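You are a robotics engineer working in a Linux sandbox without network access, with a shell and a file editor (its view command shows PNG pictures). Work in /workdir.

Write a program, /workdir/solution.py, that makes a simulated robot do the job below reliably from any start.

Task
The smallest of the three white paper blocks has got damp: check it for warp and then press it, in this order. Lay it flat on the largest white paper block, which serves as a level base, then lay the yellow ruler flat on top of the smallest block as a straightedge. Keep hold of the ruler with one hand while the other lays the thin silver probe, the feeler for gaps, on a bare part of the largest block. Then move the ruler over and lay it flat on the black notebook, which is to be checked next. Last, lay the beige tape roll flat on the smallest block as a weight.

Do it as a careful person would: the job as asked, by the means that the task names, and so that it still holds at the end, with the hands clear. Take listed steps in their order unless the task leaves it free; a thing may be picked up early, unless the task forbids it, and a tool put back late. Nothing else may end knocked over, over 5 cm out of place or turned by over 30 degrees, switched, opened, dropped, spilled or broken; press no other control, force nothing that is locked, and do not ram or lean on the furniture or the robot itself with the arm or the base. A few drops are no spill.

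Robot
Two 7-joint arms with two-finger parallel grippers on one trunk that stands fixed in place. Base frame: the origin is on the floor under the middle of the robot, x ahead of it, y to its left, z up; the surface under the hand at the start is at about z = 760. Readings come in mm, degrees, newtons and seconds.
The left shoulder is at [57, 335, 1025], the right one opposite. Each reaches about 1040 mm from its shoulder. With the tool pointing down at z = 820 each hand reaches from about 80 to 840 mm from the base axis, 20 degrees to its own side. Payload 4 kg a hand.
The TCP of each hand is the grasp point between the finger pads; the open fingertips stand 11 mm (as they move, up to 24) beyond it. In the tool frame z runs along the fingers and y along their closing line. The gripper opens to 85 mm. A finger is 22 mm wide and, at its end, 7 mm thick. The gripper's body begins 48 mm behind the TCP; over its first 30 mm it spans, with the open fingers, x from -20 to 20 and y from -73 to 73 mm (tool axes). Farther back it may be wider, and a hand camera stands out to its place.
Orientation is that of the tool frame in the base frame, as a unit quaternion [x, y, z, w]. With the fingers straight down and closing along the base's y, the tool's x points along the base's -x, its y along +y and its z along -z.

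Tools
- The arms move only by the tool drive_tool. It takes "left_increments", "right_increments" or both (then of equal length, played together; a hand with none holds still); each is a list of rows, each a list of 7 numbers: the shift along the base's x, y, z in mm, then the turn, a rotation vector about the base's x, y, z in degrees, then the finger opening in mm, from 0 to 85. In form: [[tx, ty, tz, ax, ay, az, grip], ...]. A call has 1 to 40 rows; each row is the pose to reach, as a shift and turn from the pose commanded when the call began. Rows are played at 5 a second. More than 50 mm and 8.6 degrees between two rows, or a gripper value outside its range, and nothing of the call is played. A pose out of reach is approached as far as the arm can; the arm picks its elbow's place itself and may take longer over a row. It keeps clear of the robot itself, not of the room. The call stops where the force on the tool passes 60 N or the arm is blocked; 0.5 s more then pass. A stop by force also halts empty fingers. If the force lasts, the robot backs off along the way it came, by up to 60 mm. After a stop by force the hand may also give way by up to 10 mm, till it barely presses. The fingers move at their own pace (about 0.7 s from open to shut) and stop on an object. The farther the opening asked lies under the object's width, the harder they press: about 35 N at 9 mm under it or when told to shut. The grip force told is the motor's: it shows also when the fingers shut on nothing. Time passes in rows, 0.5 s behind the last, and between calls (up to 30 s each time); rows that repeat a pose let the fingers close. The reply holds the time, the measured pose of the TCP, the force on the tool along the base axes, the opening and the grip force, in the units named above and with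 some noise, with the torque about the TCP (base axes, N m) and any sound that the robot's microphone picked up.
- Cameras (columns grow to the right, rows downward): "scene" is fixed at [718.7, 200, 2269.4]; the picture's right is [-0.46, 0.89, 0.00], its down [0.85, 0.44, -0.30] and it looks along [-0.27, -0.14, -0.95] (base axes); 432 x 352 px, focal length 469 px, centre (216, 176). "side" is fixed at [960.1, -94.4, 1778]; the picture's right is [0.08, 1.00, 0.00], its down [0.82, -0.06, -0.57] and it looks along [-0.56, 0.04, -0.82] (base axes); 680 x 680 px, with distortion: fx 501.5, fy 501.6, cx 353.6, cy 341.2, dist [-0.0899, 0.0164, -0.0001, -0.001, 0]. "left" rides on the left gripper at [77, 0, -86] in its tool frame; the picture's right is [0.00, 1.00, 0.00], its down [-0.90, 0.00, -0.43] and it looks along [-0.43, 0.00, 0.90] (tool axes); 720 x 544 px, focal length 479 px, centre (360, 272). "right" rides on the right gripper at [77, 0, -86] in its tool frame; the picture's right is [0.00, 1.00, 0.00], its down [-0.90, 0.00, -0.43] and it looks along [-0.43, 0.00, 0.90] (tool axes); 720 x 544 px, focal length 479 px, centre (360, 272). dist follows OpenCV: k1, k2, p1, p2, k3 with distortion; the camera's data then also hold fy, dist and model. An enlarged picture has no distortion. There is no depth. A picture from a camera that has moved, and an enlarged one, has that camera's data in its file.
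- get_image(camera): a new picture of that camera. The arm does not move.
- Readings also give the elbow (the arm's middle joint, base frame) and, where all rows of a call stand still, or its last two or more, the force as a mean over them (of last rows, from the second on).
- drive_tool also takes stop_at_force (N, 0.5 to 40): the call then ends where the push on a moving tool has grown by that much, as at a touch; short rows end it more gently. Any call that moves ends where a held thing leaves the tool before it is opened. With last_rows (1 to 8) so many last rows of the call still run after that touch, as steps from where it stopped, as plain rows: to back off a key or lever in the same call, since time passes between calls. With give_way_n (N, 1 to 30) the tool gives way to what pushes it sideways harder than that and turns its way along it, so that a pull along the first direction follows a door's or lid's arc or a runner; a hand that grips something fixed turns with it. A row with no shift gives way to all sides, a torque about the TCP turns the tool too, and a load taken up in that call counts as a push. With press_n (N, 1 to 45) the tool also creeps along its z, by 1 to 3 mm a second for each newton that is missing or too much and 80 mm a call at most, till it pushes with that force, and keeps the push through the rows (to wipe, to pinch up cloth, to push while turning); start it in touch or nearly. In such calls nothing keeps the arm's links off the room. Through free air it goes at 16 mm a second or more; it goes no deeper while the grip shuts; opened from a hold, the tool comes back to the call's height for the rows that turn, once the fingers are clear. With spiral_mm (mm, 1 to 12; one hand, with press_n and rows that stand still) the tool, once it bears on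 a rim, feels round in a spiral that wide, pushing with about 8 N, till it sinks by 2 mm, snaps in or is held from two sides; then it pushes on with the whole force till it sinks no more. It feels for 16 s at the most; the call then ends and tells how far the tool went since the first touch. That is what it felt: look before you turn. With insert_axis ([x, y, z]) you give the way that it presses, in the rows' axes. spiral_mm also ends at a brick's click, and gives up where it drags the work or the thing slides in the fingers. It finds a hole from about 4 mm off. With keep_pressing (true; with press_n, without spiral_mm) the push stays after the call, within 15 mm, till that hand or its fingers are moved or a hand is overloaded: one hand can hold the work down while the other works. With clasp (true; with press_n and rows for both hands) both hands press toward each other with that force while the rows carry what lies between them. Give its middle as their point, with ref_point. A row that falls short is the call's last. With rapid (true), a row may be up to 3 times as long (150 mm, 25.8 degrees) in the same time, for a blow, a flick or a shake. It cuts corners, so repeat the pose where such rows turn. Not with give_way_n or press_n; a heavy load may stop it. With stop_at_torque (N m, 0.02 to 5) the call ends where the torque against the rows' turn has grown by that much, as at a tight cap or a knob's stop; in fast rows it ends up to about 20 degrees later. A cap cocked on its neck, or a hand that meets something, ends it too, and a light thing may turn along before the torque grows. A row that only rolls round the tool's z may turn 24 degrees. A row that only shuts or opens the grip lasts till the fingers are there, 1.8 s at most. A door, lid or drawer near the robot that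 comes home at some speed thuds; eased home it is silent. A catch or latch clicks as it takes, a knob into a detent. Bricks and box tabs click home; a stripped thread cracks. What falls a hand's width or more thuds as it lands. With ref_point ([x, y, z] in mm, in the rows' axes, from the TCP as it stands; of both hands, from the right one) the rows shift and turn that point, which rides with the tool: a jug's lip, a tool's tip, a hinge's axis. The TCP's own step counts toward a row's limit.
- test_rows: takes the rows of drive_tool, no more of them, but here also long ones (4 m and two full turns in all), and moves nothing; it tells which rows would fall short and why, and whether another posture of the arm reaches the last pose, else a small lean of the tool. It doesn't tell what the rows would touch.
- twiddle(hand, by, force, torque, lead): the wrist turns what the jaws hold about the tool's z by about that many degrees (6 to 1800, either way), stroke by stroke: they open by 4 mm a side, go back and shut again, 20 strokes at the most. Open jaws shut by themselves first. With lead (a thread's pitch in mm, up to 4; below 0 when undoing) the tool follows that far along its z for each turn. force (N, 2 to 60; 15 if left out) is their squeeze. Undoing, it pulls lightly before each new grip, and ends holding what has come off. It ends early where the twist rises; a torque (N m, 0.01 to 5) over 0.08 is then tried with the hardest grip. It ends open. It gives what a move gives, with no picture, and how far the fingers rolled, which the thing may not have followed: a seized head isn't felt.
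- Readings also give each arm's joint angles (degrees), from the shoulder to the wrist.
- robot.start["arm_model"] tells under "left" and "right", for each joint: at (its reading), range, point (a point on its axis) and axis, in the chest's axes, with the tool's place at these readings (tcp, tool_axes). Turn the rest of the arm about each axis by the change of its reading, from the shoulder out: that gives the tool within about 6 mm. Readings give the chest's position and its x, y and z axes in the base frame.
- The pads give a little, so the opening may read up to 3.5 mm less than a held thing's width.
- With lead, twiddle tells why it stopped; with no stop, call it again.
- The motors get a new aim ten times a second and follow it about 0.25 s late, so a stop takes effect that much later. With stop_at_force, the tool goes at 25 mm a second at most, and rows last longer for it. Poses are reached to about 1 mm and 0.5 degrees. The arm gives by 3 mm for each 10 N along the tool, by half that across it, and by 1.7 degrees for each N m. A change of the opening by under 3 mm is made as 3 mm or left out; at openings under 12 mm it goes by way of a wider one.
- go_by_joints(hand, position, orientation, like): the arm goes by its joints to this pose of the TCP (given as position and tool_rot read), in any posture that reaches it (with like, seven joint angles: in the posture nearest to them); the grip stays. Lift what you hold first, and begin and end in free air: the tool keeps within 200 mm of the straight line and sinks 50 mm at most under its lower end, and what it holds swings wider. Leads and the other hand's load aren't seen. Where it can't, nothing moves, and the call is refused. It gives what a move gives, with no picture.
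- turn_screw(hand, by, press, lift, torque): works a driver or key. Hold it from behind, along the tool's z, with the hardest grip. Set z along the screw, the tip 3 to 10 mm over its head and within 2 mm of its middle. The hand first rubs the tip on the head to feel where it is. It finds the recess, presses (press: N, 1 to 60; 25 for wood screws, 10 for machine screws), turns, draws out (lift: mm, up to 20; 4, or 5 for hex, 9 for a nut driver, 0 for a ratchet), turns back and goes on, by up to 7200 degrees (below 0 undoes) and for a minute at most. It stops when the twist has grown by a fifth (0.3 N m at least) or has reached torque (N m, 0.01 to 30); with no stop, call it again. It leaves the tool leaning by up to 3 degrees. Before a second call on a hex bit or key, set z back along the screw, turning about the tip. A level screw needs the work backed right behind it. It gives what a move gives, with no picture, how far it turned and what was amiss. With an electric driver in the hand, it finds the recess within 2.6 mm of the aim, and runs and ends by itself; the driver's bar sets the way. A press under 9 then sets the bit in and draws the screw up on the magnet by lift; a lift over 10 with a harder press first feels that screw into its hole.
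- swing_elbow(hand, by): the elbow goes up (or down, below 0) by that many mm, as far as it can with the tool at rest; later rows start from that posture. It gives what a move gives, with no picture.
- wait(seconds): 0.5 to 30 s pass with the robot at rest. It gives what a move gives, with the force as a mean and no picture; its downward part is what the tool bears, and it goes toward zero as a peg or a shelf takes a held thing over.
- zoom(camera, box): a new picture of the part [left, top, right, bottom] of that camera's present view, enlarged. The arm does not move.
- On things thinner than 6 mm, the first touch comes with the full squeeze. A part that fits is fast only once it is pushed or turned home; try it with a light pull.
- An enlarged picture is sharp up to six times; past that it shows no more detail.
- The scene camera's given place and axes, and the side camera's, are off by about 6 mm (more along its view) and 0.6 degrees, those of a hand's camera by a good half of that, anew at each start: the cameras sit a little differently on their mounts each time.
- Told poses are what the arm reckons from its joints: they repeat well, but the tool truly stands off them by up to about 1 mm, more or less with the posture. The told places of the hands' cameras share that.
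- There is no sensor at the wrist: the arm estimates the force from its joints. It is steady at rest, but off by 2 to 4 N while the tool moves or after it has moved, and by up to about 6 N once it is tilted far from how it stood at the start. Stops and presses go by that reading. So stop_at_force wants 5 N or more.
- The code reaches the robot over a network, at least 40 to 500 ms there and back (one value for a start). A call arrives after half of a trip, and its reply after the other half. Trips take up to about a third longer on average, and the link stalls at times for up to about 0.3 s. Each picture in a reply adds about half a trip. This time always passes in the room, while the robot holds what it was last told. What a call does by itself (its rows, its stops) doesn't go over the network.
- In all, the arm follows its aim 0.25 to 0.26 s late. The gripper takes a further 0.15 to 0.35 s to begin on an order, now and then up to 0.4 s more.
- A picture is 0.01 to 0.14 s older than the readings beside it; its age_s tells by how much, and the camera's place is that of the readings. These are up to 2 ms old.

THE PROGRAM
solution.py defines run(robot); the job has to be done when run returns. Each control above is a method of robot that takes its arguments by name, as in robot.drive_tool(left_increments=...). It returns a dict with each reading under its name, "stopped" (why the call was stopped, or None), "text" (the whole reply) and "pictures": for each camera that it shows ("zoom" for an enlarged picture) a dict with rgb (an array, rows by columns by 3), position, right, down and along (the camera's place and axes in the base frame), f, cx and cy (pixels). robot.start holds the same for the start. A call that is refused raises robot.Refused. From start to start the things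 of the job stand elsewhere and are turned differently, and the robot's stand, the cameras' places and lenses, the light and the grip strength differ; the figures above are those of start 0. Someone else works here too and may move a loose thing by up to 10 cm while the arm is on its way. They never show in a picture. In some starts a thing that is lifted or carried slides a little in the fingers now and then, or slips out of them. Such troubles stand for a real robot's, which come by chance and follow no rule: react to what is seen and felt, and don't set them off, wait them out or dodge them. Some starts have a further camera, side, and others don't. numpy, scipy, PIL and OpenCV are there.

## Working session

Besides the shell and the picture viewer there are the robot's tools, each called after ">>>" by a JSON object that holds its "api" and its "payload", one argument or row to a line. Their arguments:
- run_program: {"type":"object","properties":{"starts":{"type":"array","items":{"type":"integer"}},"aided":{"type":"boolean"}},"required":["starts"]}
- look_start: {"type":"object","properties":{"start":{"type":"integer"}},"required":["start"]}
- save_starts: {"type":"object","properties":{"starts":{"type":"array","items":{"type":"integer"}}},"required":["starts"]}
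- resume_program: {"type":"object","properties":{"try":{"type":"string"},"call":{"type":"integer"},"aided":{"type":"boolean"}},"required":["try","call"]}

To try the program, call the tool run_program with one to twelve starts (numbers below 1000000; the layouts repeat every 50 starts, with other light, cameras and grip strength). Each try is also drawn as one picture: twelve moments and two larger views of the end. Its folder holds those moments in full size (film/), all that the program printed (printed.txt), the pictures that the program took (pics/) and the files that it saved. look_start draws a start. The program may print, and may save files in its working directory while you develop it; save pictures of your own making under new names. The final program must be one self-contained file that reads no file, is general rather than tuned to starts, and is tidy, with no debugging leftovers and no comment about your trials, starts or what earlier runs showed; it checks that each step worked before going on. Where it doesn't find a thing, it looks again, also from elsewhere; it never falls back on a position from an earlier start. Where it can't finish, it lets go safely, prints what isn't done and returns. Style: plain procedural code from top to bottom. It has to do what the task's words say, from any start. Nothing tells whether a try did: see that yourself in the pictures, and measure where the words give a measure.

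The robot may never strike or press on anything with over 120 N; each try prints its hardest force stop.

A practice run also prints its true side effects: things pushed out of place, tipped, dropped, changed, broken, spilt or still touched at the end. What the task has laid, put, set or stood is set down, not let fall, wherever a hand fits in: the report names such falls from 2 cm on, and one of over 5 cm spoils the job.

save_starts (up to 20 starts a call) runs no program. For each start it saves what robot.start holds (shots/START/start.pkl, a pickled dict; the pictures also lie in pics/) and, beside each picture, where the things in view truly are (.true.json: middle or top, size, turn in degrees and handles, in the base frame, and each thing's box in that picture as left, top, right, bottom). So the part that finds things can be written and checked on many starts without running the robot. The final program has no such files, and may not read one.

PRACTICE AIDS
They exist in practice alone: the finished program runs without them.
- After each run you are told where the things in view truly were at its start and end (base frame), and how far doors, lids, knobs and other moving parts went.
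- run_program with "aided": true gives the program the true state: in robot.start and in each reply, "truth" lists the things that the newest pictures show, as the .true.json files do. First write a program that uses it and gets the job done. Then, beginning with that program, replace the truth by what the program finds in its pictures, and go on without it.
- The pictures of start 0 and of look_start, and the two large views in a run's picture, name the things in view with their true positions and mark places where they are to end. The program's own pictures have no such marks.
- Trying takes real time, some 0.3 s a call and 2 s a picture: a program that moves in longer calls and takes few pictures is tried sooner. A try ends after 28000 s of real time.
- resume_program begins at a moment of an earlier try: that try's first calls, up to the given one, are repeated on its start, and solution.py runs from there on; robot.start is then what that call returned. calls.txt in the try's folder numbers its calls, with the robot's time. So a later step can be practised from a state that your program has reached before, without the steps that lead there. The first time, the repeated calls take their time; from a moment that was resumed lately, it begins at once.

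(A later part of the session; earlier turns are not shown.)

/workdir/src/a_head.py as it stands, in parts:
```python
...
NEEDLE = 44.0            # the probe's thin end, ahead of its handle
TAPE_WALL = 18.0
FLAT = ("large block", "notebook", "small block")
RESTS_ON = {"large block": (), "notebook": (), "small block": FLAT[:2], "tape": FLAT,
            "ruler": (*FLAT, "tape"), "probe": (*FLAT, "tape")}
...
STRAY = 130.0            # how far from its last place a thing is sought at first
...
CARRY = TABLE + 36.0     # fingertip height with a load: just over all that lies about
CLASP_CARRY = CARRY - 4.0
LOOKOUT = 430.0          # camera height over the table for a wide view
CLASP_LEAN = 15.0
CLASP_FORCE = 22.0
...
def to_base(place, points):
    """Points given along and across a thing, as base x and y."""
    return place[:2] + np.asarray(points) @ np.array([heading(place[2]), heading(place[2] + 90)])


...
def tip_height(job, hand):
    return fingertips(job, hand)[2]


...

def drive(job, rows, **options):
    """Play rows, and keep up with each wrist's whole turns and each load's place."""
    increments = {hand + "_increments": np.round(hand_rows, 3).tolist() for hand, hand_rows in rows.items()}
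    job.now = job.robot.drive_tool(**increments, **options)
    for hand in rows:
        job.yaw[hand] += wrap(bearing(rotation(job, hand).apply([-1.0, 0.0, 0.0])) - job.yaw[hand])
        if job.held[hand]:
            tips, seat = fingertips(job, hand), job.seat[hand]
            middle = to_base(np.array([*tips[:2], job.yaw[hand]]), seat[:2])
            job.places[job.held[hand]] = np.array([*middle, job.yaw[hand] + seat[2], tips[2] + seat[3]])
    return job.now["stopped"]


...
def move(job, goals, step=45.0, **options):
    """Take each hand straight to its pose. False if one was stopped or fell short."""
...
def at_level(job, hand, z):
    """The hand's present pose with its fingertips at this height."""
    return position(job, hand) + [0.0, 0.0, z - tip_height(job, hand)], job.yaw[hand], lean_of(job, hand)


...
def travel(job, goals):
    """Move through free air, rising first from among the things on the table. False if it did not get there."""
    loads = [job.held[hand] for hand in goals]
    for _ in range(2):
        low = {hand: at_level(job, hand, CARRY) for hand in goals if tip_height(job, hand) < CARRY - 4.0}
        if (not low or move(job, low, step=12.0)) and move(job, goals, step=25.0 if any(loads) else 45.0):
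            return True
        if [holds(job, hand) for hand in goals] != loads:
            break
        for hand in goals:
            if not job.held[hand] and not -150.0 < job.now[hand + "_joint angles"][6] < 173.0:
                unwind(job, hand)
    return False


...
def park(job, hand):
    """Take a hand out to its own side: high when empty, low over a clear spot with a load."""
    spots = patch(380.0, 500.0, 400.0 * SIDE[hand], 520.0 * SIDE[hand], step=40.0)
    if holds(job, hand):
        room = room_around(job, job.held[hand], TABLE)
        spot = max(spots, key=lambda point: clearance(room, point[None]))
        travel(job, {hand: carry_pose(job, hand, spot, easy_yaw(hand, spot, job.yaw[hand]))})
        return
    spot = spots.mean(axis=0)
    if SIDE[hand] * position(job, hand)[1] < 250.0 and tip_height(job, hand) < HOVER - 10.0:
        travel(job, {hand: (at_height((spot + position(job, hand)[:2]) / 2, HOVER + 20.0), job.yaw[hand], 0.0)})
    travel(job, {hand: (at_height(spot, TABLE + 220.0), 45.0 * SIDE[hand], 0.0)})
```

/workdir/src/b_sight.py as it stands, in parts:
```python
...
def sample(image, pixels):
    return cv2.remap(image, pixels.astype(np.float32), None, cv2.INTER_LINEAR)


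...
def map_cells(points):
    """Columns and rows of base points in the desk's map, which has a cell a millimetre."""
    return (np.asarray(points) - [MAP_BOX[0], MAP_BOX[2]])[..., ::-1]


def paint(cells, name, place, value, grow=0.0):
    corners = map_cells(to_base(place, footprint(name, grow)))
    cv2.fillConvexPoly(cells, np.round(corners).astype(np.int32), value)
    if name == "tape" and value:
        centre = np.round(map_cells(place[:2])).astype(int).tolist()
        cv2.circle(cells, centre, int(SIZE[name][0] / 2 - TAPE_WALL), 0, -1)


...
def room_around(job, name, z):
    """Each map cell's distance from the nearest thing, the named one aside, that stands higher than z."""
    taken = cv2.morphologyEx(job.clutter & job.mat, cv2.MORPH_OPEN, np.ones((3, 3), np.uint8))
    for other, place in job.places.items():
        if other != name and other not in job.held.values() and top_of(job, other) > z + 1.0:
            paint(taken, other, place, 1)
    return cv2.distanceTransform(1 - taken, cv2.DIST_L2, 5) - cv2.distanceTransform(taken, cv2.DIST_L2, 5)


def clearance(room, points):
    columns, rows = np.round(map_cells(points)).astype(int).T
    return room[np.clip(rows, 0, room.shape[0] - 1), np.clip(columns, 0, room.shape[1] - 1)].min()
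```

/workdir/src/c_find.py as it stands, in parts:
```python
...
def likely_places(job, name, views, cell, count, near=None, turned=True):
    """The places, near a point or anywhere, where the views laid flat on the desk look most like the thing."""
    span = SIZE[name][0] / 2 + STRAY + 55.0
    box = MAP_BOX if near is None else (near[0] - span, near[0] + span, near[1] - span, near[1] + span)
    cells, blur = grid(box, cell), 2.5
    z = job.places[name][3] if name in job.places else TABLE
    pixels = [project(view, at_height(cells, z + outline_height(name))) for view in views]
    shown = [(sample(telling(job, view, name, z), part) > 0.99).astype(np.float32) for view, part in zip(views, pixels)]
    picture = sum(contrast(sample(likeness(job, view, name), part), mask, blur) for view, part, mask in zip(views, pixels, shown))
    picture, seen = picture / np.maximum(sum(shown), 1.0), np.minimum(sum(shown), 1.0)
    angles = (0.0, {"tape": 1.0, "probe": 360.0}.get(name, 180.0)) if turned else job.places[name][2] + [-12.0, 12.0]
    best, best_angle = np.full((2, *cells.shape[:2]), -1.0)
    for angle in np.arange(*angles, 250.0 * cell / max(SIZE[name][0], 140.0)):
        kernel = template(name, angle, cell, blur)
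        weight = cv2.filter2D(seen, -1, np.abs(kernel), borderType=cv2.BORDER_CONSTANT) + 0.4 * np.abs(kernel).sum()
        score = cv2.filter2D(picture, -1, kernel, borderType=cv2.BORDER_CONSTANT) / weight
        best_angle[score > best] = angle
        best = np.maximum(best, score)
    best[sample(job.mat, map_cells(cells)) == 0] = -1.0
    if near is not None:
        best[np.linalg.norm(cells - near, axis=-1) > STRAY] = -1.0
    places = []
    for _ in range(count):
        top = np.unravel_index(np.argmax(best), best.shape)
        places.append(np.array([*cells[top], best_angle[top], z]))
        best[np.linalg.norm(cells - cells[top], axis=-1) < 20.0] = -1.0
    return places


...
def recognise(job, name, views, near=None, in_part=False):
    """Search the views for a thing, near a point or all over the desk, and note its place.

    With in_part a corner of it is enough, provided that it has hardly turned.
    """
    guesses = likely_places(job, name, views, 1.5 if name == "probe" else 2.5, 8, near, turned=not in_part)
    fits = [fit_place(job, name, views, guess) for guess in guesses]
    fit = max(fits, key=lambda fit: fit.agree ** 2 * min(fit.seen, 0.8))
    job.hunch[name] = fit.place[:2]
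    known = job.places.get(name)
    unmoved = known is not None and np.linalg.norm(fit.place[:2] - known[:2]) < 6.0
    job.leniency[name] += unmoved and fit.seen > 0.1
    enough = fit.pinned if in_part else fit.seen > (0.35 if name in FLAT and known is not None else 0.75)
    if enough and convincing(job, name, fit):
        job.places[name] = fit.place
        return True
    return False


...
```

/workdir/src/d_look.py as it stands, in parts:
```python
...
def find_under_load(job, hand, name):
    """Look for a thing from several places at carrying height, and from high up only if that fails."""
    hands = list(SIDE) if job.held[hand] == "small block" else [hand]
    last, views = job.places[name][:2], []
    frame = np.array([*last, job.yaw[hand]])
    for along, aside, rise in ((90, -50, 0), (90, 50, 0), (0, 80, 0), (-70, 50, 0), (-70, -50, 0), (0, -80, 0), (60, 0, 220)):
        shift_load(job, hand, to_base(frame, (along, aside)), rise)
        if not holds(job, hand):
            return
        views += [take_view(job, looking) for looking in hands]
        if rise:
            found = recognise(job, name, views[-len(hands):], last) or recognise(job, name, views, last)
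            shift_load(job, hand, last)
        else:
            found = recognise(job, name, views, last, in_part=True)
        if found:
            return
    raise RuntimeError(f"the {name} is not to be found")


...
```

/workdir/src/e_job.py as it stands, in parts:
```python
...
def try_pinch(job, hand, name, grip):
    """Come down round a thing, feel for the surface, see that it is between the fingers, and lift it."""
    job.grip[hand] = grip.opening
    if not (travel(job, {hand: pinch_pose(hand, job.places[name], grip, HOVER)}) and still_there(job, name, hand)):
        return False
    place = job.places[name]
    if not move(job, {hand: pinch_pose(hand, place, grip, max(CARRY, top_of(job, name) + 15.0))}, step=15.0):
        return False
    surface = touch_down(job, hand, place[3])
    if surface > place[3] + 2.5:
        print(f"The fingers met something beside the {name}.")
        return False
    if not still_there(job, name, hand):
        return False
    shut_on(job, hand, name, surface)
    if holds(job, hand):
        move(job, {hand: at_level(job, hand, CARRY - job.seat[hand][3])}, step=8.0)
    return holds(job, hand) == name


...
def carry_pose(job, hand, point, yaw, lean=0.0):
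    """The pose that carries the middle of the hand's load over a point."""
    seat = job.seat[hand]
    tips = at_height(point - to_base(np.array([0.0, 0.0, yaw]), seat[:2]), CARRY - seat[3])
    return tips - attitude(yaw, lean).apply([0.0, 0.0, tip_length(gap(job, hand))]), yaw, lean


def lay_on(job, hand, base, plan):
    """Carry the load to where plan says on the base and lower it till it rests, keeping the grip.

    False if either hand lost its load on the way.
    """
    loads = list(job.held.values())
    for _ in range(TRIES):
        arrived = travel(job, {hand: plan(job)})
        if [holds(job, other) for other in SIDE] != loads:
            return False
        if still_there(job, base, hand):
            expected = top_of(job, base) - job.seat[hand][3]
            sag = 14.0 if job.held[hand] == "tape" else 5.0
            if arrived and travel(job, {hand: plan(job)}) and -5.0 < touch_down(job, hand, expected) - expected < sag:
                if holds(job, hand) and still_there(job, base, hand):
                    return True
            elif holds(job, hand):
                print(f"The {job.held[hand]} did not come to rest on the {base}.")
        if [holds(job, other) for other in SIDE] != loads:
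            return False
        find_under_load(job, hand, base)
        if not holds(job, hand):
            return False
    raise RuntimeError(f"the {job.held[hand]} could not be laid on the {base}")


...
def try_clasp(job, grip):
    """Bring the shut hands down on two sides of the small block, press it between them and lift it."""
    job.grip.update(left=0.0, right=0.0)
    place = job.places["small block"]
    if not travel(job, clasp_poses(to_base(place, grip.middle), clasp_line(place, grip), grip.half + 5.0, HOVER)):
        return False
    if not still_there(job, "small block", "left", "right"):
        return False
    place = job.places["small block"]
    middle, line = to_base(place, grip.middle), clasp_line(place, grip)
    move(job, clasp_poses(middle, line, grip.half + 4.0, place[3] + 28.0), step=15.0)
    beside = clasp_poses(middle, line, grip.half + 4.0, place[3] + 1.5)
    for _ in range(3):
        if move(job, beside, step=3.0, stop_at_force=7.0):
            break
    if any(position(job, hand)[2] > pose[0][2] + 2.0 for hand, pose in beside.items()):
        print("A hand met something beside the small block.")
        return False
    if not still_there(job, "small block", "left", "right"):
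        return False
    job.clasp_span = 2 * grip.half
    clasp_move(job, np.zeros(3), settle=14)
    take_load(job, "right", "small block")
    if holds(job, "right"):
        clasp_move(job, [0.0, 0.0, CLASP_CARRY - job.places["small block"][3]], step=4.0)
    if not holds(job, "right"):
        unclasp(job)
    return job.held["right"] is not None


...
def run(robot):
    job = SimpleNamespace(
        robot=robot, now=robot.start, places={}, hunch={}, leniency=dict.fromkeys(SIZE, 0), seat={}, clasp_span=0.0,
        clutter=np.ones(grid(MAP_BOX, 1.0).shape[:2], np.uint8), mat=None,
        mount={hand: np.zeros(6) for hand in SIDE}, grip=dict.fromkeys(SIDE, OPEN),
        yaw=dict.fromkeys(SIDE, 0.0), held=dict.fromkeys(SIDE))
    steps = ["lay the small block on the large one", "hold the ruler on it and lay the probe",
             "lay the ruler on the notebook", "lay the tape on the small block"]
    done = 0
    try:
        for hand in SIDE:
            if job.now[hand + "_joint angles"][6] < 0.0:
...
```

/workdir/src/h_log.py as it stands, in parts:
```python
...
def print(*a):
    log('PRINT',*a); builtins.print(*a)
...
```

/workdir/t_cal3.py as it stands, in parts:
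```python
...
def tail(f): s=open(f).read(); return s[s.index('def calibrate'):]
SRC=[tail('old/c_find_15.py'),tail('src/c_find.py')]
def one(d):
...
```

```bash
cd /workdir; export OMP_NUM_THREADS=1; cat dist.py; ls runs | wc -l; timeout 300 python3 dist.py '*' 2>&1 | cut -c1-200 | tail -80
```

```text
import re,glob,sys,numpy as np,pickle
# list jumps of things not held, from the logs
for d in sorted(glob.glob('runs/'+sys.argv[1])):
    try: L=open(d+'/log.txt').read().splitlines()
    except: continue
    V=pickle.load(open(d+'/views.pkl','rb'))
    last={}
    for v in V[:6]:
        for n,t in v['truth'].items(): last.setdefault(n,np.array(t['centre']))
    prev='';step=''
    for i,l in enumerate(L):
        m=re.match(r'\s+>> (.*?) \[(.*)\] (\S+)',l)
        if m:
            n=m.group(1);c=np.array([float(x) for x in m.group(2).split(',')])
            if n in last and np.linalg.norm((c-last[n])[:2])>20 and abs(c[2]-last[n][2])<2 and c[2]<(795 if 'tape' in n else 784 if 'ruler' in n else 780):
                print(d[5:],i,n,last[n],'->',c,round(float(np.linalg.norm(c-last[n]))),'|',step,'|',prev[:60].strip())
            last[n]=c
        elif l.startswith('    ') and '|' in l: prev=l
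        elif not l.startswith(' '): step=l
53
007_start11 37 large paper block [474.  88. 765.] -> [506.  31. 765.] 65 | try_clasp | 17 t37.1 clasp_move |l [517.2, 145.9, 815.5] y-2 F[3.6,
007_start11 115 ruler [560. 350. 761.] -> [584. 350. 761.] 24 | slide_free left ruler | 59 t116.7 slide_free |l [584.7, 350.2, 787.0] y90 F[-1.1
Traceback (most recent call last):
  File "/workdir/dist.py", line 6, in <module>
    V=pickle.load(open(d+'/views.pkl','rb'))
                  ~~~~^^^^^^^^^^^^^^^^^^^^^
FileNotFoundError: [Errno 2] No such file or directory: 'runs/008_start15/views.pkl'
```

```bash
cd /workdir; export OMP_NUM_THREADS=1; sed -i "s|    V=pickle.load(open(d+'/views.pkl','rb'))|    try: V=pickle.load(open(d+'/views.pkl','rb'))\n    except: continue|" dist.py; timeout 300 python3 dist.py '*' 2>&1 | grep -v slide_free | cut -c1-170 | tail -60; ls runs | tr '\n' ' '
```

```text
007_start11 37 large paper block [474.  88. 765.] -> [506.  31. 765.] 65 | try_clasp | 17 t37.1 clasp_move |l [517.2, 145.9, 815.5] y-2 F[3.6,
010_start12 25 postcard block [ 450. -165.  765.] -> [ 438. -137.  765.] 30 | try_clasp | 13 t21.2 try_clasp |l [404.8, -111.6, 812.7] y40 F[-1.8,
011_start50 35 large paper block [415.  67. 765.] -> [435. -25. 765.] 94 | try_clasp | 19 t48.0 clasp_move |l [457.1, 125.3, 816.5] y-3 F[0.3,
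011_start51 36 large paper block [434.  43. 765.] -> [462. -12. 765.] 62 | try_clasp | 19 t52.2 clasp_move |l [453.5, 150.4, 818.1] y-12 F[7.6,
011_start52 25 postcard block [ 467. -146.  765.] -> [471. -75. 765.] 71 | try_clasp | 13 t35.1 try_clasp |l [433.3, -59.4, 812.6] y21 F[1.0, -
014_start51 78 ruler [560. 350. 761.] -> [579. 333. 762.] 26 | try_pinch left ruler | 42 t89.4 try_pinch |l [561.3, 371.4, 818.6] y90 F[0.2, -
014_start51 80 ruler [579. 333. 762.] -> [597. 318. 761.] 23 | try_pinch left ruler | 43 t93.0 touch_down |l [561.5, 371.9, 785.1] y90 F[-0.9,
014_start59 105 ruler [495. 280. 761.] -> [499. 235. 761.] 45 | try_pinch left ruler | 61 t110.1 try_pinch |l [492.9, 279.9, 817.9] y-6 F[0.2,
014_start59 107 ruler [499. 235. 761.] -> [503. 202. 761.] 33 | try_pinch left ruler | 62 t113.8 touch_down |l [492.8, 280.4, 781.5] y-6 F[-0.5
014_start61 22 postcard block [ 453. -222.  765.] -> [ 468. -239.  765.] 23 | try_clasp | 10 t30.7 try_clasp |l [445.2, -137.3, 849.4] y-5 F[0.7,
014_start61 24 postcard block [ 468. -239.  765.] -> [ 485. -259.  765.] 26 | try_clasp | 10 t30.7 try_clasp |l [445.2, -137.3, 849.4] y-5 F[0.7,
015_start65 65 stirring probe [ 504. -150.  764.] -> [ 410. -131.  763.] 96 | try_pinch right probe | 37 t72.8 touch_down |r [507.8, -129.9, 783.5] y-90 F[-1.
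015_start67 198 masking tape [ 482. -236.  772.] -> [ 435. -192.  772.] 64 | try_pinch right tape | 100 t197.3 try_pinch |r [449.9, -271.1, 823.2] y-40 F[0.
015_start68 28 postcard block [ 355. -304.  765.] -> [ 383. -336.  765.] 43 | try_clasp | 16 t33.9 try_clasp |l [351.1, -212.1, 813.4] y3 F[1.4, 0
015_start68 30 postcard block [ 383. -336.  765.] -> [ 404. -359.  765.] 31 | try_clasp | 17 t36.2 try_clasp |l [350.4, -212.1, 792.8] y2 F[1.5, 1
015_start68 385 masking tape [359.  18. 792.] -> [407.  88. 792.] 85 | find_under_load right small block | 199 t301.2 lay_on |r [377.1, 52.8, 824.8] y-40 F[0.1, -1
015_start68 394 masking tape [407.  88. 792.] -> [443.  -8. 792.] 103 | find_under_load right small block | 204 t306.2 shift_load |r [413.9, -43.5, 824.0] y-40 F[0.
015_start68 398 masking tape [443.  -8. 792.] -> [335.  38. 792.] 117 | find_under_load right small block | 206 t308.3 lay_on |r [304.8, 3.0, 824.1] y-40 F[1.4, -0.
015_start68 403 masking tape [335.  38. 792.] -> [371. -57. 792.] 102 | find_under_load right small block | 208 t310.1 shift_load |r [341.1, -92.4, 824.1] y-40 F[1.
015_start68 407 postcard block [406.  89. 775.] -> [424. 150. 775.] 64 | find_under_load right small block | 210 t311.9 shift_load |r [405.7, -16.1, 823.0] y-40 F[1.
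015_start68 408 masking tape [371. -57. 792.] -> [435.  19. 791.] 99 | find_under_load right small block | 210 t311.9 shift_load |r [405.7, -16.1, 823.0] y-40 F[1.
015_start70 60 masking tape [ 456. -439.  772.] -> [ 493. -495.  772.] 67 | try_pinch right probe | 34 t72.7 try_pinch |r [344.2, -407.7, 848.8] y-87 F[0.1,
003_start0 004_start0 005_start0 006_start0 007_start1 007_start11 007_start15 007_start23 007_start6 008_start15 008_start3 009_start20 010_start10 010_start12 010_start2 010_start20 010_start25 010_start27 010_start3 010_start8 011_start50 011_start51 011_start52 011_start53 011_start54 011_start55 011_start56 011_start57 012_start103 012_start3 012_start53 013_start103 013_start153 013_start3 013_start53 014_start51 014_start54 014_start57 014_start58 014_start59 014_start60 014_start61 014_start62 014_start63 014_start64 015_start59 015_start65 015_start66 015_start67 015_start68 015_start69 015_start70 015_start71 
```

```bash
cd /workdir; export OMP_NUM_THREADS=1; sed -n 116,209p runs/015_start66/log.txt | cut -c1-190
```

```text
    64 t110.0 park |r [470.3, -230.9, 844.6] y0 F[0.3, -1.4, -0.1] g18.0 j135 
    65 t112.2 park |r [440.3, -460.1, 980.1] y-45 F[0.5, 0.3, 1.3] g18.0 j139 
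move_onto left ruler notebook
PRINT INJECT ('ruler', 'notebook') [-76.  38.]
lay_on left notebook
    66 t113.2 lay_on |l [480.2, 143.5, 819.0] y0 F[1.2, 0.7, 1.9] g33.9 j117 
        >> ruler [480.0, 143.0, 797.0] -180.0 tilt 0
    67 t116.6 lay_on |l [349.7, 434.8, 818.3] y96 F[1.3, 0.8, 2.0] g22.0 j76 stopped in row 15 (left hand): the held thing left the tool
        >> ruler [363.0, 408.0, 774.0] -93.0 tilt 0
PRINT The ruler is not in the left hand.
  -> lay_on False
pick_up left ruler
find left ruler
    68 t119.6 find |l [304.2, 409.7, 1103.8] y29 F[-0.7, 0.4, 0.0] g84.7 j175 
    view 24 left find ruler
   recognise ruler True [370.0, 541.1, 87.2, 772.5] ERR [7.0, 133.1, 0.2, -0.1] cpu 0.7 seen 0.80 agree 0.64 worst 0.00 pin 0 at [370.0, 541.0, 87.0, 772.0]
   grip ruler mid [0. 0.] turn 0.0 open 46.0 free 19.0
try_pinch left ruler
    70 t123.0 try_pinch |l [370.1, 541.5, 846.1] y87 F[0.4, 1.1, 0.9] g46.1 j117 
    view 25 left still_there ruler
   confirm ruler True [367.7, 541.1, 89.2, 772.5] ERR [4.7, 133.1, 2.2, -0.1] cpu 0.0 seen 0.54 agree 0.64 worst 0.46 pin 0 at [368.0, 541.0, 89.0, 772.0]
    72 t124.2 try_pinch |l [367.0, 540.6, 818.2] y89 F[-0.3, 1.0, 0.8] g46.1 j114 
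    73 t127.9 touch_down |l [366.8, 540.1, 781.6] y89 F[-0.1, -0.2, 2.7] g46.1 j112 stopped in row 15 (left hand): touch
    view 26 left still_there ruler
   confirm ruler True [368.2, 541.1, 88.1, 772.5] ERR [5.2, 133.1, 1.1, -0.1] cpu 0.0 seen 0.15 agree 1.00 worst 1.00 pin 0 at [368.0, 541.0, 88.0, 772.0]
    75 t128.9 shut_on |l [367.9, 540.2, 781.2] y89 F[-0.1, -0.9, 5.2] g46.4 j112 
    76 t130.5 set_grip |l [368.1, 540.7, 783.0] y89 F[-1.0, -0.6, 7.9] g33.9 j112 
    77 t132.1 try_pinch |l [367.8, 540.5, 815.5] y89 F[-0.5, 1.0, -1.1] g33.9 j113 
        >> ruler [364.0, 408.0, 808.0] -92.0 tilt 1
  -> try_pinch True
lay_on left notebook
    78 t133.6 lay_on |l [344.9, 444.7, 819.5] y89 F[-0.2, 0.9, 0.3] g33.9 j100 
        >> ruler [341.0, 313.0, 811.0] -92.0 tilt 0
    view 27 left still_there notebook
   confirm notebook False [345.2, 445.0, 99.0, 760.0] ERR [-77.8, 35.0, -1.0, 0.0] cpu 0.0 seen 0.26 agree 0.00 worst 0.00 pin 0 at [345.0, 445.0, 99.0, 760.0]
find_under_load left notebook
    80 t135.5 shift_load |l [395.9, 534.8, 818.1] y89 F[-1.2, 0.0, 0.9] g33.9 j110 
        >> ruler [392.0, 402.0, 810.0] -92.0 tilt 0
    view 28 left find_under_load notebook
   recognise notebook True [417.1, 408.4, 100.1, 760.0] ERR [-5.9, -1.6, 0.1, 0.0] cpu 0.3 seen 0.20 agree 0.85 worst 0.51 pin 1 at [417.0, 408.0, 100.0, 760.0]
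    82 t137.8 lay_on |l [417.4, 408.0, 819.1] y100 F[0.2, 1.0, 1.4] g33.9 j84 
        >> ruler [437.0, 277.0, 810.0] -81.0 tilt 0
    view 29 left still_there notebook
   confirm notebook True [418.7, 408.6, 100.2, 760.0] ERR [-4.3, -1.4, 0.2, 0.0] cpu 0.1 seen 0.29 agree 0.99 worst 0.99 pin 0 at [419.0, 409.0, 100.0, 760.0]
    84 t138.9 lay_on |l [418.6, 407.8, 818.3] y101 F[-0.3, 0.4, 1.8] g33.9 j84 
        >> ruler [440.0, 277.0, 810.0] -80.0 tilt 0
    85 t141.3 touch_down |l [418.5, 407.6, 796.2] y101 F[-1.3, 1.1, 2.9] g33.9 j83 stopped in row 9 (left hand): touch
        >> ruler [440.0, 277.0, 789.0] -80.0 tilt 1
    view 30 left still_there notebook
   confirm notebook False [418.7, 408.6, 100.2, 760.0] ERR [-4.3, -1.4, 0.2, 0.0] cpu 0.1 seen 0.12 agree 0.76 worst 0.21 pin 0 at [417.0, 408.0, 100.0, 760.0]
find_under_load left notebook
    87 t142.6 shift_load |l [419.1, 408.0, 819.5] y101 F[-1.2, 0.7, 1.3] g33.9 j83 
        >> ruler [441.0, 278.0, 810.0] -80.0 tilt 0
    88 t144.2 shift_load |l [450.3, 506.4, 817.4] y100 F[0.6, 0.0, 0.6] g33.9 j96 
        >> ruler [472.0, 376.0, 809.0] -80.0 tilt 0
    view 31 left find_under_load notebook
   recognise notebook False [418.7, 408.6, 100.2, 760.0] ERR [-4.3, -1.4, 0.2, 0.0] cpu 0.2 seen 0.06 agree 1.00 worst 1.00 pin 0 at [408.0, 406.0, 100.0, 760.0]
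    90 t146.1 shift_load |l [353.5, 487.3, 819.3] y100 F[-0.1, 0.5, 2.0] g33.9 j98 
        >> ruler [375.0, 357.0, 811.0] -80.0 tilt 0
    view 32 left find_under_load notebook
   recognise notebook False [418.7, 408.6, 100.2, 760.0] ERR [-4.3, -1.4, 0.2, 0.0] cpu 0.3 seen 0.12 agree 1.00 worst 1.00 pin 0 at [423.0, 408.0, 100.0, 760.0]
    92 t148.2 shift_load |l [340.0, 394.3, 818.9] y101 F[-1.0, 1.2, 1.5] g33.9 j82 
        >> ruler [362.0, 264.0, 810.0] -80.0 tilt 0
    view 33 left find_under_load notebook
   recognise notebook False [418.7, 408.6, 100.2, 760.0] ERR [-4.3, -1.4, 0.2, 0.0] cpu 0.4 seen 0.12 agree 1.00 worst 1.00 pin 0 at [423.0, 408.0, 100.0, 760.0]
    94 t150.2 shift_load |l [382.3, 329.8, 818.3] y101 F[-0.8, 0.7, 0.9] g33.9 j70 
        >> ruler [404.0, 200.0, 810.0] -80.0 tilt 0
    view 34 left find_under_load notebook
   recognise notebook False [418.7, 408.6, 100.2, 760.0] ERR [-4.3, -1.4, 0.2, 0.0] cpu 0.5 seen 0.22 agree 1.00 worst 1.00 pin 0 at [423.0, 409.0, 100.0, 760.0]
    96 t152.5 shift_load |l [481.0, 349.1, 818.4] y101 F[-1.2, 2.0, 1.0] g33.9 j75 
        >> ruler [503.0, 219.0, 810.0] -80.0 tilt 0
    view 35 left find_under_load notebook
   recognise notebook False [418.7, 408.6, 100.2, 760.0] ERR [-4.3, -1.4, 0.2, 0.0] cpu 0.6 seen 0.27 agree 1.00 worst 1.00 pin 0 at [423.0, 409.0, 100.0, 760.0]
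    98 t154.7 shift_load |l [497.1, 423.2, 819.0] y101 F[-0.3, 0.7, 0.6] g33.9 j84 
        >> ruler [519.0, 293.0, 811.0] -80.0 tilt 0
    view 36 left find_under_load notebook
   recognise notebook False [418.7, 408.6, 100.2, 760.0] ERR [-4.3, -1.4, 0.2, 0.0] cpu 0.7 seen 0.27 agree 1.00 worst 1.00 pin 0 at [423.0, 409.0, 100.0, 760.0]
    100 t158.1 shift_load |l [407.6, 466.9, 1039.2] y101 F[0.1, 0.1, 1.3] g33.9 j99 
        >> ruler [430.0, 337.0, 1031.0] -80.0 tilt 0
    view 37 left find_under_load notebook
   recognise notebook False [418.7, 408.6, 100.2, 760.0] ERR [-4.3, -1.4, 0.2, 0.0] cpu 0.4 seen 0.00 agree 0.00 worst 1.00 pin 0 at [419.0, 411.0, 100.0, 760.0]
   recognise notebook False [418.7, 408.6, 100.2, 760.0] ERR [-4.3, -1.4, 0.2, 0.0] cpu 1.0 seen 0.27 agree 1.00 worst 1.00 pin 0 at [420.0, 408.0, 100.0, 760.0]
    102 t162.4 shift_load |l [418.9, 408.3, 817.8] y101 F[0.3, 1.4, 0.2] g33.9 j83 
        >> ruler [441.0, 278.0, 809.0] -80.0 tilt 0
PRINT Stopped: the notebook is not to be found. Not done: lay the ruler on the notebook; lay the tape on the small block.
give_up
    103 t165.0 touch_down |l [419.1, 408.5, 796.1] y101 F[0.2, 0.5, 2.0] g33.9 j82 stopped in row 10 (left hand): touch
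        >> ruler [441.0, 278.0, 788.0] -80.0 tilt 0
    104 t166.1 touch_down |l [419.1, 408.5, 796.1] y101 F[0.6, 0.9, 1.6] g33.9 j82 stopped in row 2 (left hand): touch
    105 t167.5 set_grip |l [419.1, 408.5, 796.1] y101 F[0.6, 0.8, 0.9] g45.5 j82 
        >> ruler [442.0, 278.0, 779.0] -80.0 tilt 2
    106 t169.1 let_go |l [419.4, 408.3, 866.7] y101 F[-0.6, 0.0, 1.3] g45.5 j84 
    107 t171.5 park |l [440.1, 460.3, 980.2] y45 F[-0.6, 1.2, 1.6] g45.5 j145 
    108 t172.3 park |r [440.5, -459.6, 979.7] y-45 F[-0.4, 0.6, 0.1] g18.0 j139 
```

```bash
cd /workdir; export OMP_NUM_THREADS=1; sed -n 305,420p runs/015_start68/log.txt | cut -c1-170 | grep -v "view\|recognise"; grep -h "masking tape" runs/01[45]*/log.txt | awk '{print $NF}' | sort -n | uniq -c
```

```text
   grip tape mid [-30.2 -36. ] turn 140.0 open 36.0 free 200.2
try_pinch right tape
    161 t254.1 try_pinch |r [367.2, -546.1, 847.9] y-40 F[1.3, 0.4, 1.7] g36.1 j138 
   confirm tape True [399.0, -509.2, 0.0, 760.0] ERR [2.0, -0.2, 0.0, 0.4] cpu 0.1 seen 0.70 agree 1.00 worst 0.99 pin 1 at [399.0, -509.0, 0.0, 760.0]
    163 t255.3 try_pinch |r [368.9, -543.8, 822.3] y-40 F[0.3, 0.2, 1.4] g36.1 j135 
    164 t259.2 touch_down |r [369.9, -544.1, 782.8] y-40 F[1.7, -0.4, 2.1] g36.1 j130 stopped in row 16 (right hand): touch
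   confirm tape True [398.2, -509.4, 0.0, 760.0] ERR [1.2, -0.4, 0.0, 0.4] cpu 0.0 seen 0.29 agree 0.96 worst 0.90 pin 1 at [398.0, -509.0, 0.0, 760.0]
    166 t260.2 shut_on |r [369.0, -544.5, 788.0] y-40 F[0.2, -0.2, 0.2] g36.1 j131 
    167 t261.8 set_grip |r [369.2, -544.4, 788.1] y-40 F[0.1, 0.5, 0.2] g16.8 j131 
        >> masking tape [399.0, -509.0, 773.0] 126.0 tilt 0
    168 t263.4 try_pinch |r [369.6, -544.8, 823.8] y-40 F[1.7, 0.6, -0.8] g16.8 j135 
        >> masking tape [399.0, -510.0, 807.0] 126.0 tilt 1
  -> try_pinch True
PRINT INJECT ('tape', 'small block') [-15. -41.]
lay_on right small block
    169 t266.4 lay_on |r [364.3, -253.3, 823.8] y-40 F[1.2, -1.5, 0.8] g16.8 j86 
        >> masking tape [394.0, -218.0, 807.0] 126.0 tilt 1
    170 t269.4 lay_on |r [360.9, 12.9, 823.8] y-40 F[1.8, -1.0, 0.1] g16.5 j61 
        >> masking tape [390.0, 48.0, 800.0] 125.0 tilt 0
   confirm small block False [390.9, 48.9, 83.4, 770.0] ERR [-15.1, -40.1, 3.4, 0.0] cpu 0.0 seen 0.05 agree 0.00 worst 0.00 pin 0 at [391.0, 49.0, 83.0, 770.0]
find_under_load right small block
    172 t271.2 shift_load |r [397.4, -83.3, 824.2] y-40 F[0.4, 0.8, -0.4] g16.5 j71 
        >> masking tape [427.0, -48.0, 797.0] 125.0 tilt 1
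    174 t273.1 shift_load |r [462.5, -5.9, 824.0] y-40 F[0.8, -0.6, -0.1] g16.5 j74 
        >> masking tape [492.0, 29.0, 797.0] 125.0 tilt 0
    176 t275.2 lay_on |r [347.7, 0.7, 824.1] y-40 F[1.2, 0.4, 0.7] g16.5 j60 
        >> masking tape [377.0, 36.0, 797.0] 125.0 tilt 0
   confirm small block False [377.8, 38.2, 83.4, 770.0] ERR [-28.2, -50.8, 3.4, 0.0] cpu 0.0 seen 0.06 agree 0.00 worst 0.00 pin 0 at [378.0, 38.0, 83.0, 770.0]
find_under_load right small block
    178 t277.0 shift_load |r [384.8, -93.1, 823.6] y-40 F[0.3, 1.3, 1.5] g16.5 j71 
        >> masking tape [415.0, -58.0, 797.0] 125.0 tilt 0
    180 t278.8 shift_load |r [448.6, -16.8, 824.2] y-40 F[1.3, -1.4, 0.5] g16.5 j73 
        >> masking tape [478.0, 18.0, 797.0] 125.0 tilt 1
    182 t280.9 lay_on |r [329.9, -18.5, 824.3] y-40 F[2.1, -0.9, -0.3] g16.5 j58 
        >> masking tape [360.0, 17.0, 797.0] 125.0 tilt 0
   confirm small block False [360.0, 18.3, 78.4, 770.0] ERR [-46.0, -70.7, -1.6, 0.0] cpu 0.0 seen 0.00 agree 0.00 worst 1.00 pin 0 at [360.0, 18.0, 78.0, 770.0]
find_under_load right small block
    184 t282.8 shift_load |r [367.1, -114.1, 824.4] y-40 F[1.4, -0.4, -0.2] g16.5 j70 
        >> masking tape [397.0, -79.0, 797.0] 125.0 tilt 1
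    186 t284.7 shift_load |r [430.5, -36.9, 822.7] y-40 F[0.1, -1.1, 0.1] g16.5 j71 
        >> masking tape [460.0, -2.0, 796.0] 125.0 tilt 0
    188 t286.7 shift_load |r [380.8, 44.9, 824.8] y-40 F[1.2, -0.6, -0.5] g16.5 j62 
        >> masking tape [410.0, 80.0, 798.0] 125.0 tilt 0
    190 t288.7 shift_load |r [309.4, 65.0, 823.9] y-40 F[1.8, -1.3, 0.7] g16.5 j53 
        >> masking tape [339.0, 100.0, 796.0] 125.0 tilt 1
    192 t290.9 shift_load |r [243.1, -11.7, 824.0] y-40 F[2.4, 0.6, 0.4] g16.5 j46 
        >> masking tape [273.0, 23.0, 797.0] 125.0 tilt 1
    194 t293.1 shift_load |r [278.7, -78.5, 824.6] y-40 F[0.9, 1.5, 1.3] g16.5 j55 
        >> masking tape [308.0, -43.0, 797.0] 125.0 tilt 0
    196 t296.7 shift_load |r [375.8, -56.8, 1043.7] y-40 F[0.3, 0.3, -1.3] g16.5 j80 
        >> masking tape [405.0, -22.0, 1016.0] 125.0 tilt 0
    198 t299.8 shift_load |r [329.8, -17.1, 823.6] y-40 F[2.4, -0.1, 1.7] g16.5 j57 
        >> masking tape [359.0, 18.0, 792.0] 125.0 tilt 1
    199 t301.2 lay_on |r [377.1, 52.8, 824.8] y-40 F[0.1, -1.8, 2.8] g16.5 j61 
        >> masking tape [407.0, 88.0, 792.0] 125.0 tilt 0
   confirm small block True [407.7, 89.2, 80.2, 770.0] ERR [1.7, 0.2, 0.2, 0.0] cpu 0.0 seen 0.08 agree 1.00 worst 1.00 pin 0 at [408.0, 89.0, 80.0, 770.0]
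    201 t302.2 lay_on |r [377.0, 53.7, 824.7] y-40 F[0.2, -2.5, 4.0] g16.5 j61 
    202 t303.4 touch_down |r [376.9, 53.7, 824.6] y-40 F[0.1, -1.6, 2.3] g16.5 j61 stopped in row 3 (right hand): touch
    203 t304.6 touch_down |r [376.9, 53.7, 824.7] y-40 F[0.3, -0.4, 1.5] g16.5 j61 stopped in row 3 (right hand): touch
PRINT The tape did not come to rest on the small block.
find_under_load right small block
    204 t306.2 shift_load |r [413.9, -43.5, 824.0] y-40 F[0.9, 0.1, 0.4] g16.5 j70 
        >> masking tape [443.0, -8.0, 792.0] 125.0 tilt 1
    206 t308.3 lay_on |r [304.8, 3.0, 824.1] y-40 F[1.4, -0.5, 1.0] g16.5 j54 
        >> masking tape [335.0, 38.0, 792.0] 125.0 tilt 0
   confirm small block False [334.6, 39.3, 79.4, 770.0] ERR [-71.4, -49.7, -0.6, 0.0] cpu 0.0 seen 0.00 agree 0.00 worst 1.00 pin 0 at [336.0, 39.0, 81.0, 770.0]
find_under_load right small block
    208 t310.1 shift_load |r [341.1, -92.4, 824.1] y-40 F[1.0, 0.0, -0.1] g16.5 j65 
        >> masking tape [371.0, -57.0, 792.0] 125.0 tilt 0
    210 t311.9 shift_load |r [405.7, -16.1, 823.0] y-40 F[1.3, -0.7, 0.0] g16.5 j67 
        >> postcard block [424.0, 150.0, 775.0] 88.0 tilt 0
        >> masking tape [435.0, 19.0, 791.0] 125.0 tilt 0
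    212 t313.9 lay_on |r [319.6, -92.9, 825.0] y-40 F[1.9, 0.3, 0.1] g16.5 j62 
        >> masking tape [349.0, -58.0, 793.0] 125.0 tilt 0
   confirm small block False [349.2, -56.2, 89.6, 770.0] ERR [-74.8, -207.2, 1.6, 0.0] cpu 0.0 seen 0.01 agree 0.00 worst 1.00 pin 0 at [349.0, -56.0, 90.0, 770.0]
find_under_load right small block
    214 t315.4 shift_load |r [346.1, -164.1, 824.2] y-40 F[1.3, 1.1, 1.7] g5.9 j73 stopped in row 4 (right hand): the held thing left the tool
        >> stirring probe [387.0, -52.0, 773.0] 173.0 tilt 31
        >> masking tape [358.0, -101.0, 781.0] 123.0 tilt 9
PRINT The tape is not in the right hand.
    117 0
     27 1
      1 2
      2 3
      6 4
      1 6
      3 8
      3 9
```

```bash
cd /workdir; export OMP_NUM_THREADS=1; python3 - <<'E'
import re
def sub(f,a,b):
    s=open(f).read(); assert s.count(a)==1,(f,a,s.count(a)); open(f,'w').write(s.replace(a,b))
A,B,C,D,E_='src/a_head.py','src/b_sight.py','src/c_find.py','src/d_look.py','src/e_job.py'
sub(C,'''    best[sample(job.mat, map_cells(cells)) == 0] = -1.0
    if near is not None:
        best[np.linalg.norm(cells - near, axis=-1) > STRAY] = -1.0
''','''    if near is None:
        best[cv2.dilate(sample(job.mat, map_cells(cells)), np.ones((int(50 / cell),) * 2)) == 0] = -1.0
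    else:
        best[np.linalg.norm(cells - near, axis=-1) > STRAY] = -1.0
''')
sub(C,'''fit.seen > (0.35 if name in FLAT and known is not None else 0.75)''','''fit.seen > (0.35 if name in FLAT and known is not None and near is not None else 0.75)''')
sub(A,'''TAPE_WALL = 18.0
''','''TAPE_WALL = 18.0
SPIRAL = 5.0             # how far the notebook's rings stand out
''')
sub(A,'''CLASP_CARRY = CARRY - 4.0
''','''CLASP_CARRY = CARRY - 4.0
TAPE_CARRY = CARRY + 12.0        # the roll may slide down in the fingers
''')
sub(B,'''            paint(taken, other, place, 1)
''','''            paint(taken, other, place, 1, grow=SPIRAL * (other == "notebook"))
    for snag in job.snags:
        cv2.circle(taken, np.round(map_cells(snag)).astype(int).tolist(), 5, 1, -1)
''')
sub(B,'''def clearance(room, points):
    columns, rows = np.round(map_cells(points)).astype(int).T
    return room[np.clip(rows, 0, room.shape[0] - 1), np.clip(columns, 0, room.shape[1] - 1)].min()
''','''def clearance(room, points):
    columns, rows = np.round(map_cells(points)).astype(int).T
    return room[np.clip(rows, 0, room.shape[0] - 1), np.clip(columns, 0, room.shape[1] - 1)].min()


def note_snag(job, name, grip):
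    """The fingers met something beside a thing: keep them off the spot where they had the least room."""
    room, points = room_around(job, name, job.places[name][3]), to_base(job.places[name], grip.fingers)
    tightest = min(points, key=lambda point: clearance(room, point))
    if clearance(room, tightest) < 10.0:
        job.snags.append(tightest)
''')
sub(E_,'''        print(f"The fingers met something beside the {name}.")
''','''        print(f"The fingers met something beside the {name}.")
        note_snag(job, name, grip)
''')
sub(E_,'''        print("A hand met something beside the small block.")
''','''        print("A hand met something beside the small block.")
        note_snag(job, "small block", grip)
''')
sub(E_,'''clearance(room, point[None])''' if 'clearance(room, point[None])' in open(E_).read() else '''np.uint8), mat=None,''','''np.uint8), mat=None, snags=[],''')
sub(A,'clearance(room, point[None])','clearance(room, point)')
sub(E_,'''        move(job, {hand: at_level(job, hand, CARRY - job.seat[hand][3])}, step=8.0)
''','''        move(job, {hand: at_level(job, hand, carry_level(job, hand))}, step=8.0)
''')
sub(E_,'''seat[:2]), CARRY - seat[3])''','''seat[:2]), carry_level(job, hand))''')
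sub(A,'''def drive(job, rows, **options):''','''def carry_level(job, hand):
    """The fingertips' height at which the hand, with its load if it has one, clears the things on the table."""
    name = job.held[hand]
    return (TAPE_CARRY if name == "tape" else CARRY) - (job.seat[hand][3] if name else 0.0)


def drive(job, rows, **options):''')
sub(A,'''        low = {hand: at_level(job, hand, CARRY) for hand in goals if tip_height(job, hand) < CARRY - 4.0}
''','''        low = {hand: at_level(job, hand, carry_level(job, hand)) for hand in goals
               if tip_height(job, hand) < carry_level(job, hand) - 4.0}
''')
sub(E_,'''sag = 14.0 if''','''sag = 22.0 if''')
sub(D,'''    """Look for a thing from several places at carrying height, and from high up only if that fails."""
''','''    """Look for a thing from several places at carrying height, and from high up if that fails.

    White on white, the small block has to be seen whole, so from high up at once.
    """
''')
sub(D,'''    for along, aside, rise in ((90, -50, 0), (90, 50, 0), (0, 80, 0), (-70, 50, 0), (-70, -50, 0), (0, -80, 0), (60, 0, 220)):
''','''    low = [(90, -50, 0), (90, 50, 0), (0, 80, 0), (-70, 50, 0), (-70, -50, 0), (0, -80, 0)]
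    high = [(40, -90, 200), (40, 90, 200), (-40, 0, 260)]
    for along, aside, rise in high if name == "small block" else low + high:
''')
E
sed -i 's/clutter=np.ones/snags=[],clutter=np.ones/' dev.py; sed -n '/^def find_under_load/,/^def still_there/p' src/d_look.py
```

```text
def find_under_load(job, hand, name):
    """Look for a thing from several places at carrying height, and from high up if that fails.

    White on white, the small block has to be seen whole, so from high up at once.
    """
    hands = list(SIDE) if job.held[hand] == "small block" else [hand]
    last, views = job.places[name][:2], []
    frame = np.array([*last, job.yaw[hand]])
    low = [(90, -50, 0), (90, 50, 0), (0, 80, 0), (-70, 50, 0), (-70, -50, 0), (0, -80, 0)]
    high = [(40, -90, 200), (40, 90, 200), (-40, 0, 260)]
    for along, aside, rise in high if name == "small block" else low + high:
        shift_load(job, hand, to_base(frame, (along, aside)), rise)
        if not holds(job, hand):
            return
        views += [take_view(job, looking) for looking in hands]
        if rise:
            found = recognise(job, name, views[-len(hands):], last) or recognise(job, name, views, last)
            shift_load(job, hand, last)
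        else:
            found = recognise(job, name, views, last, in_part=True)
        if found:
            return
    raise RuntimeError(f"the {name} is not to be found")


def still_there(job, name, *hands):
```

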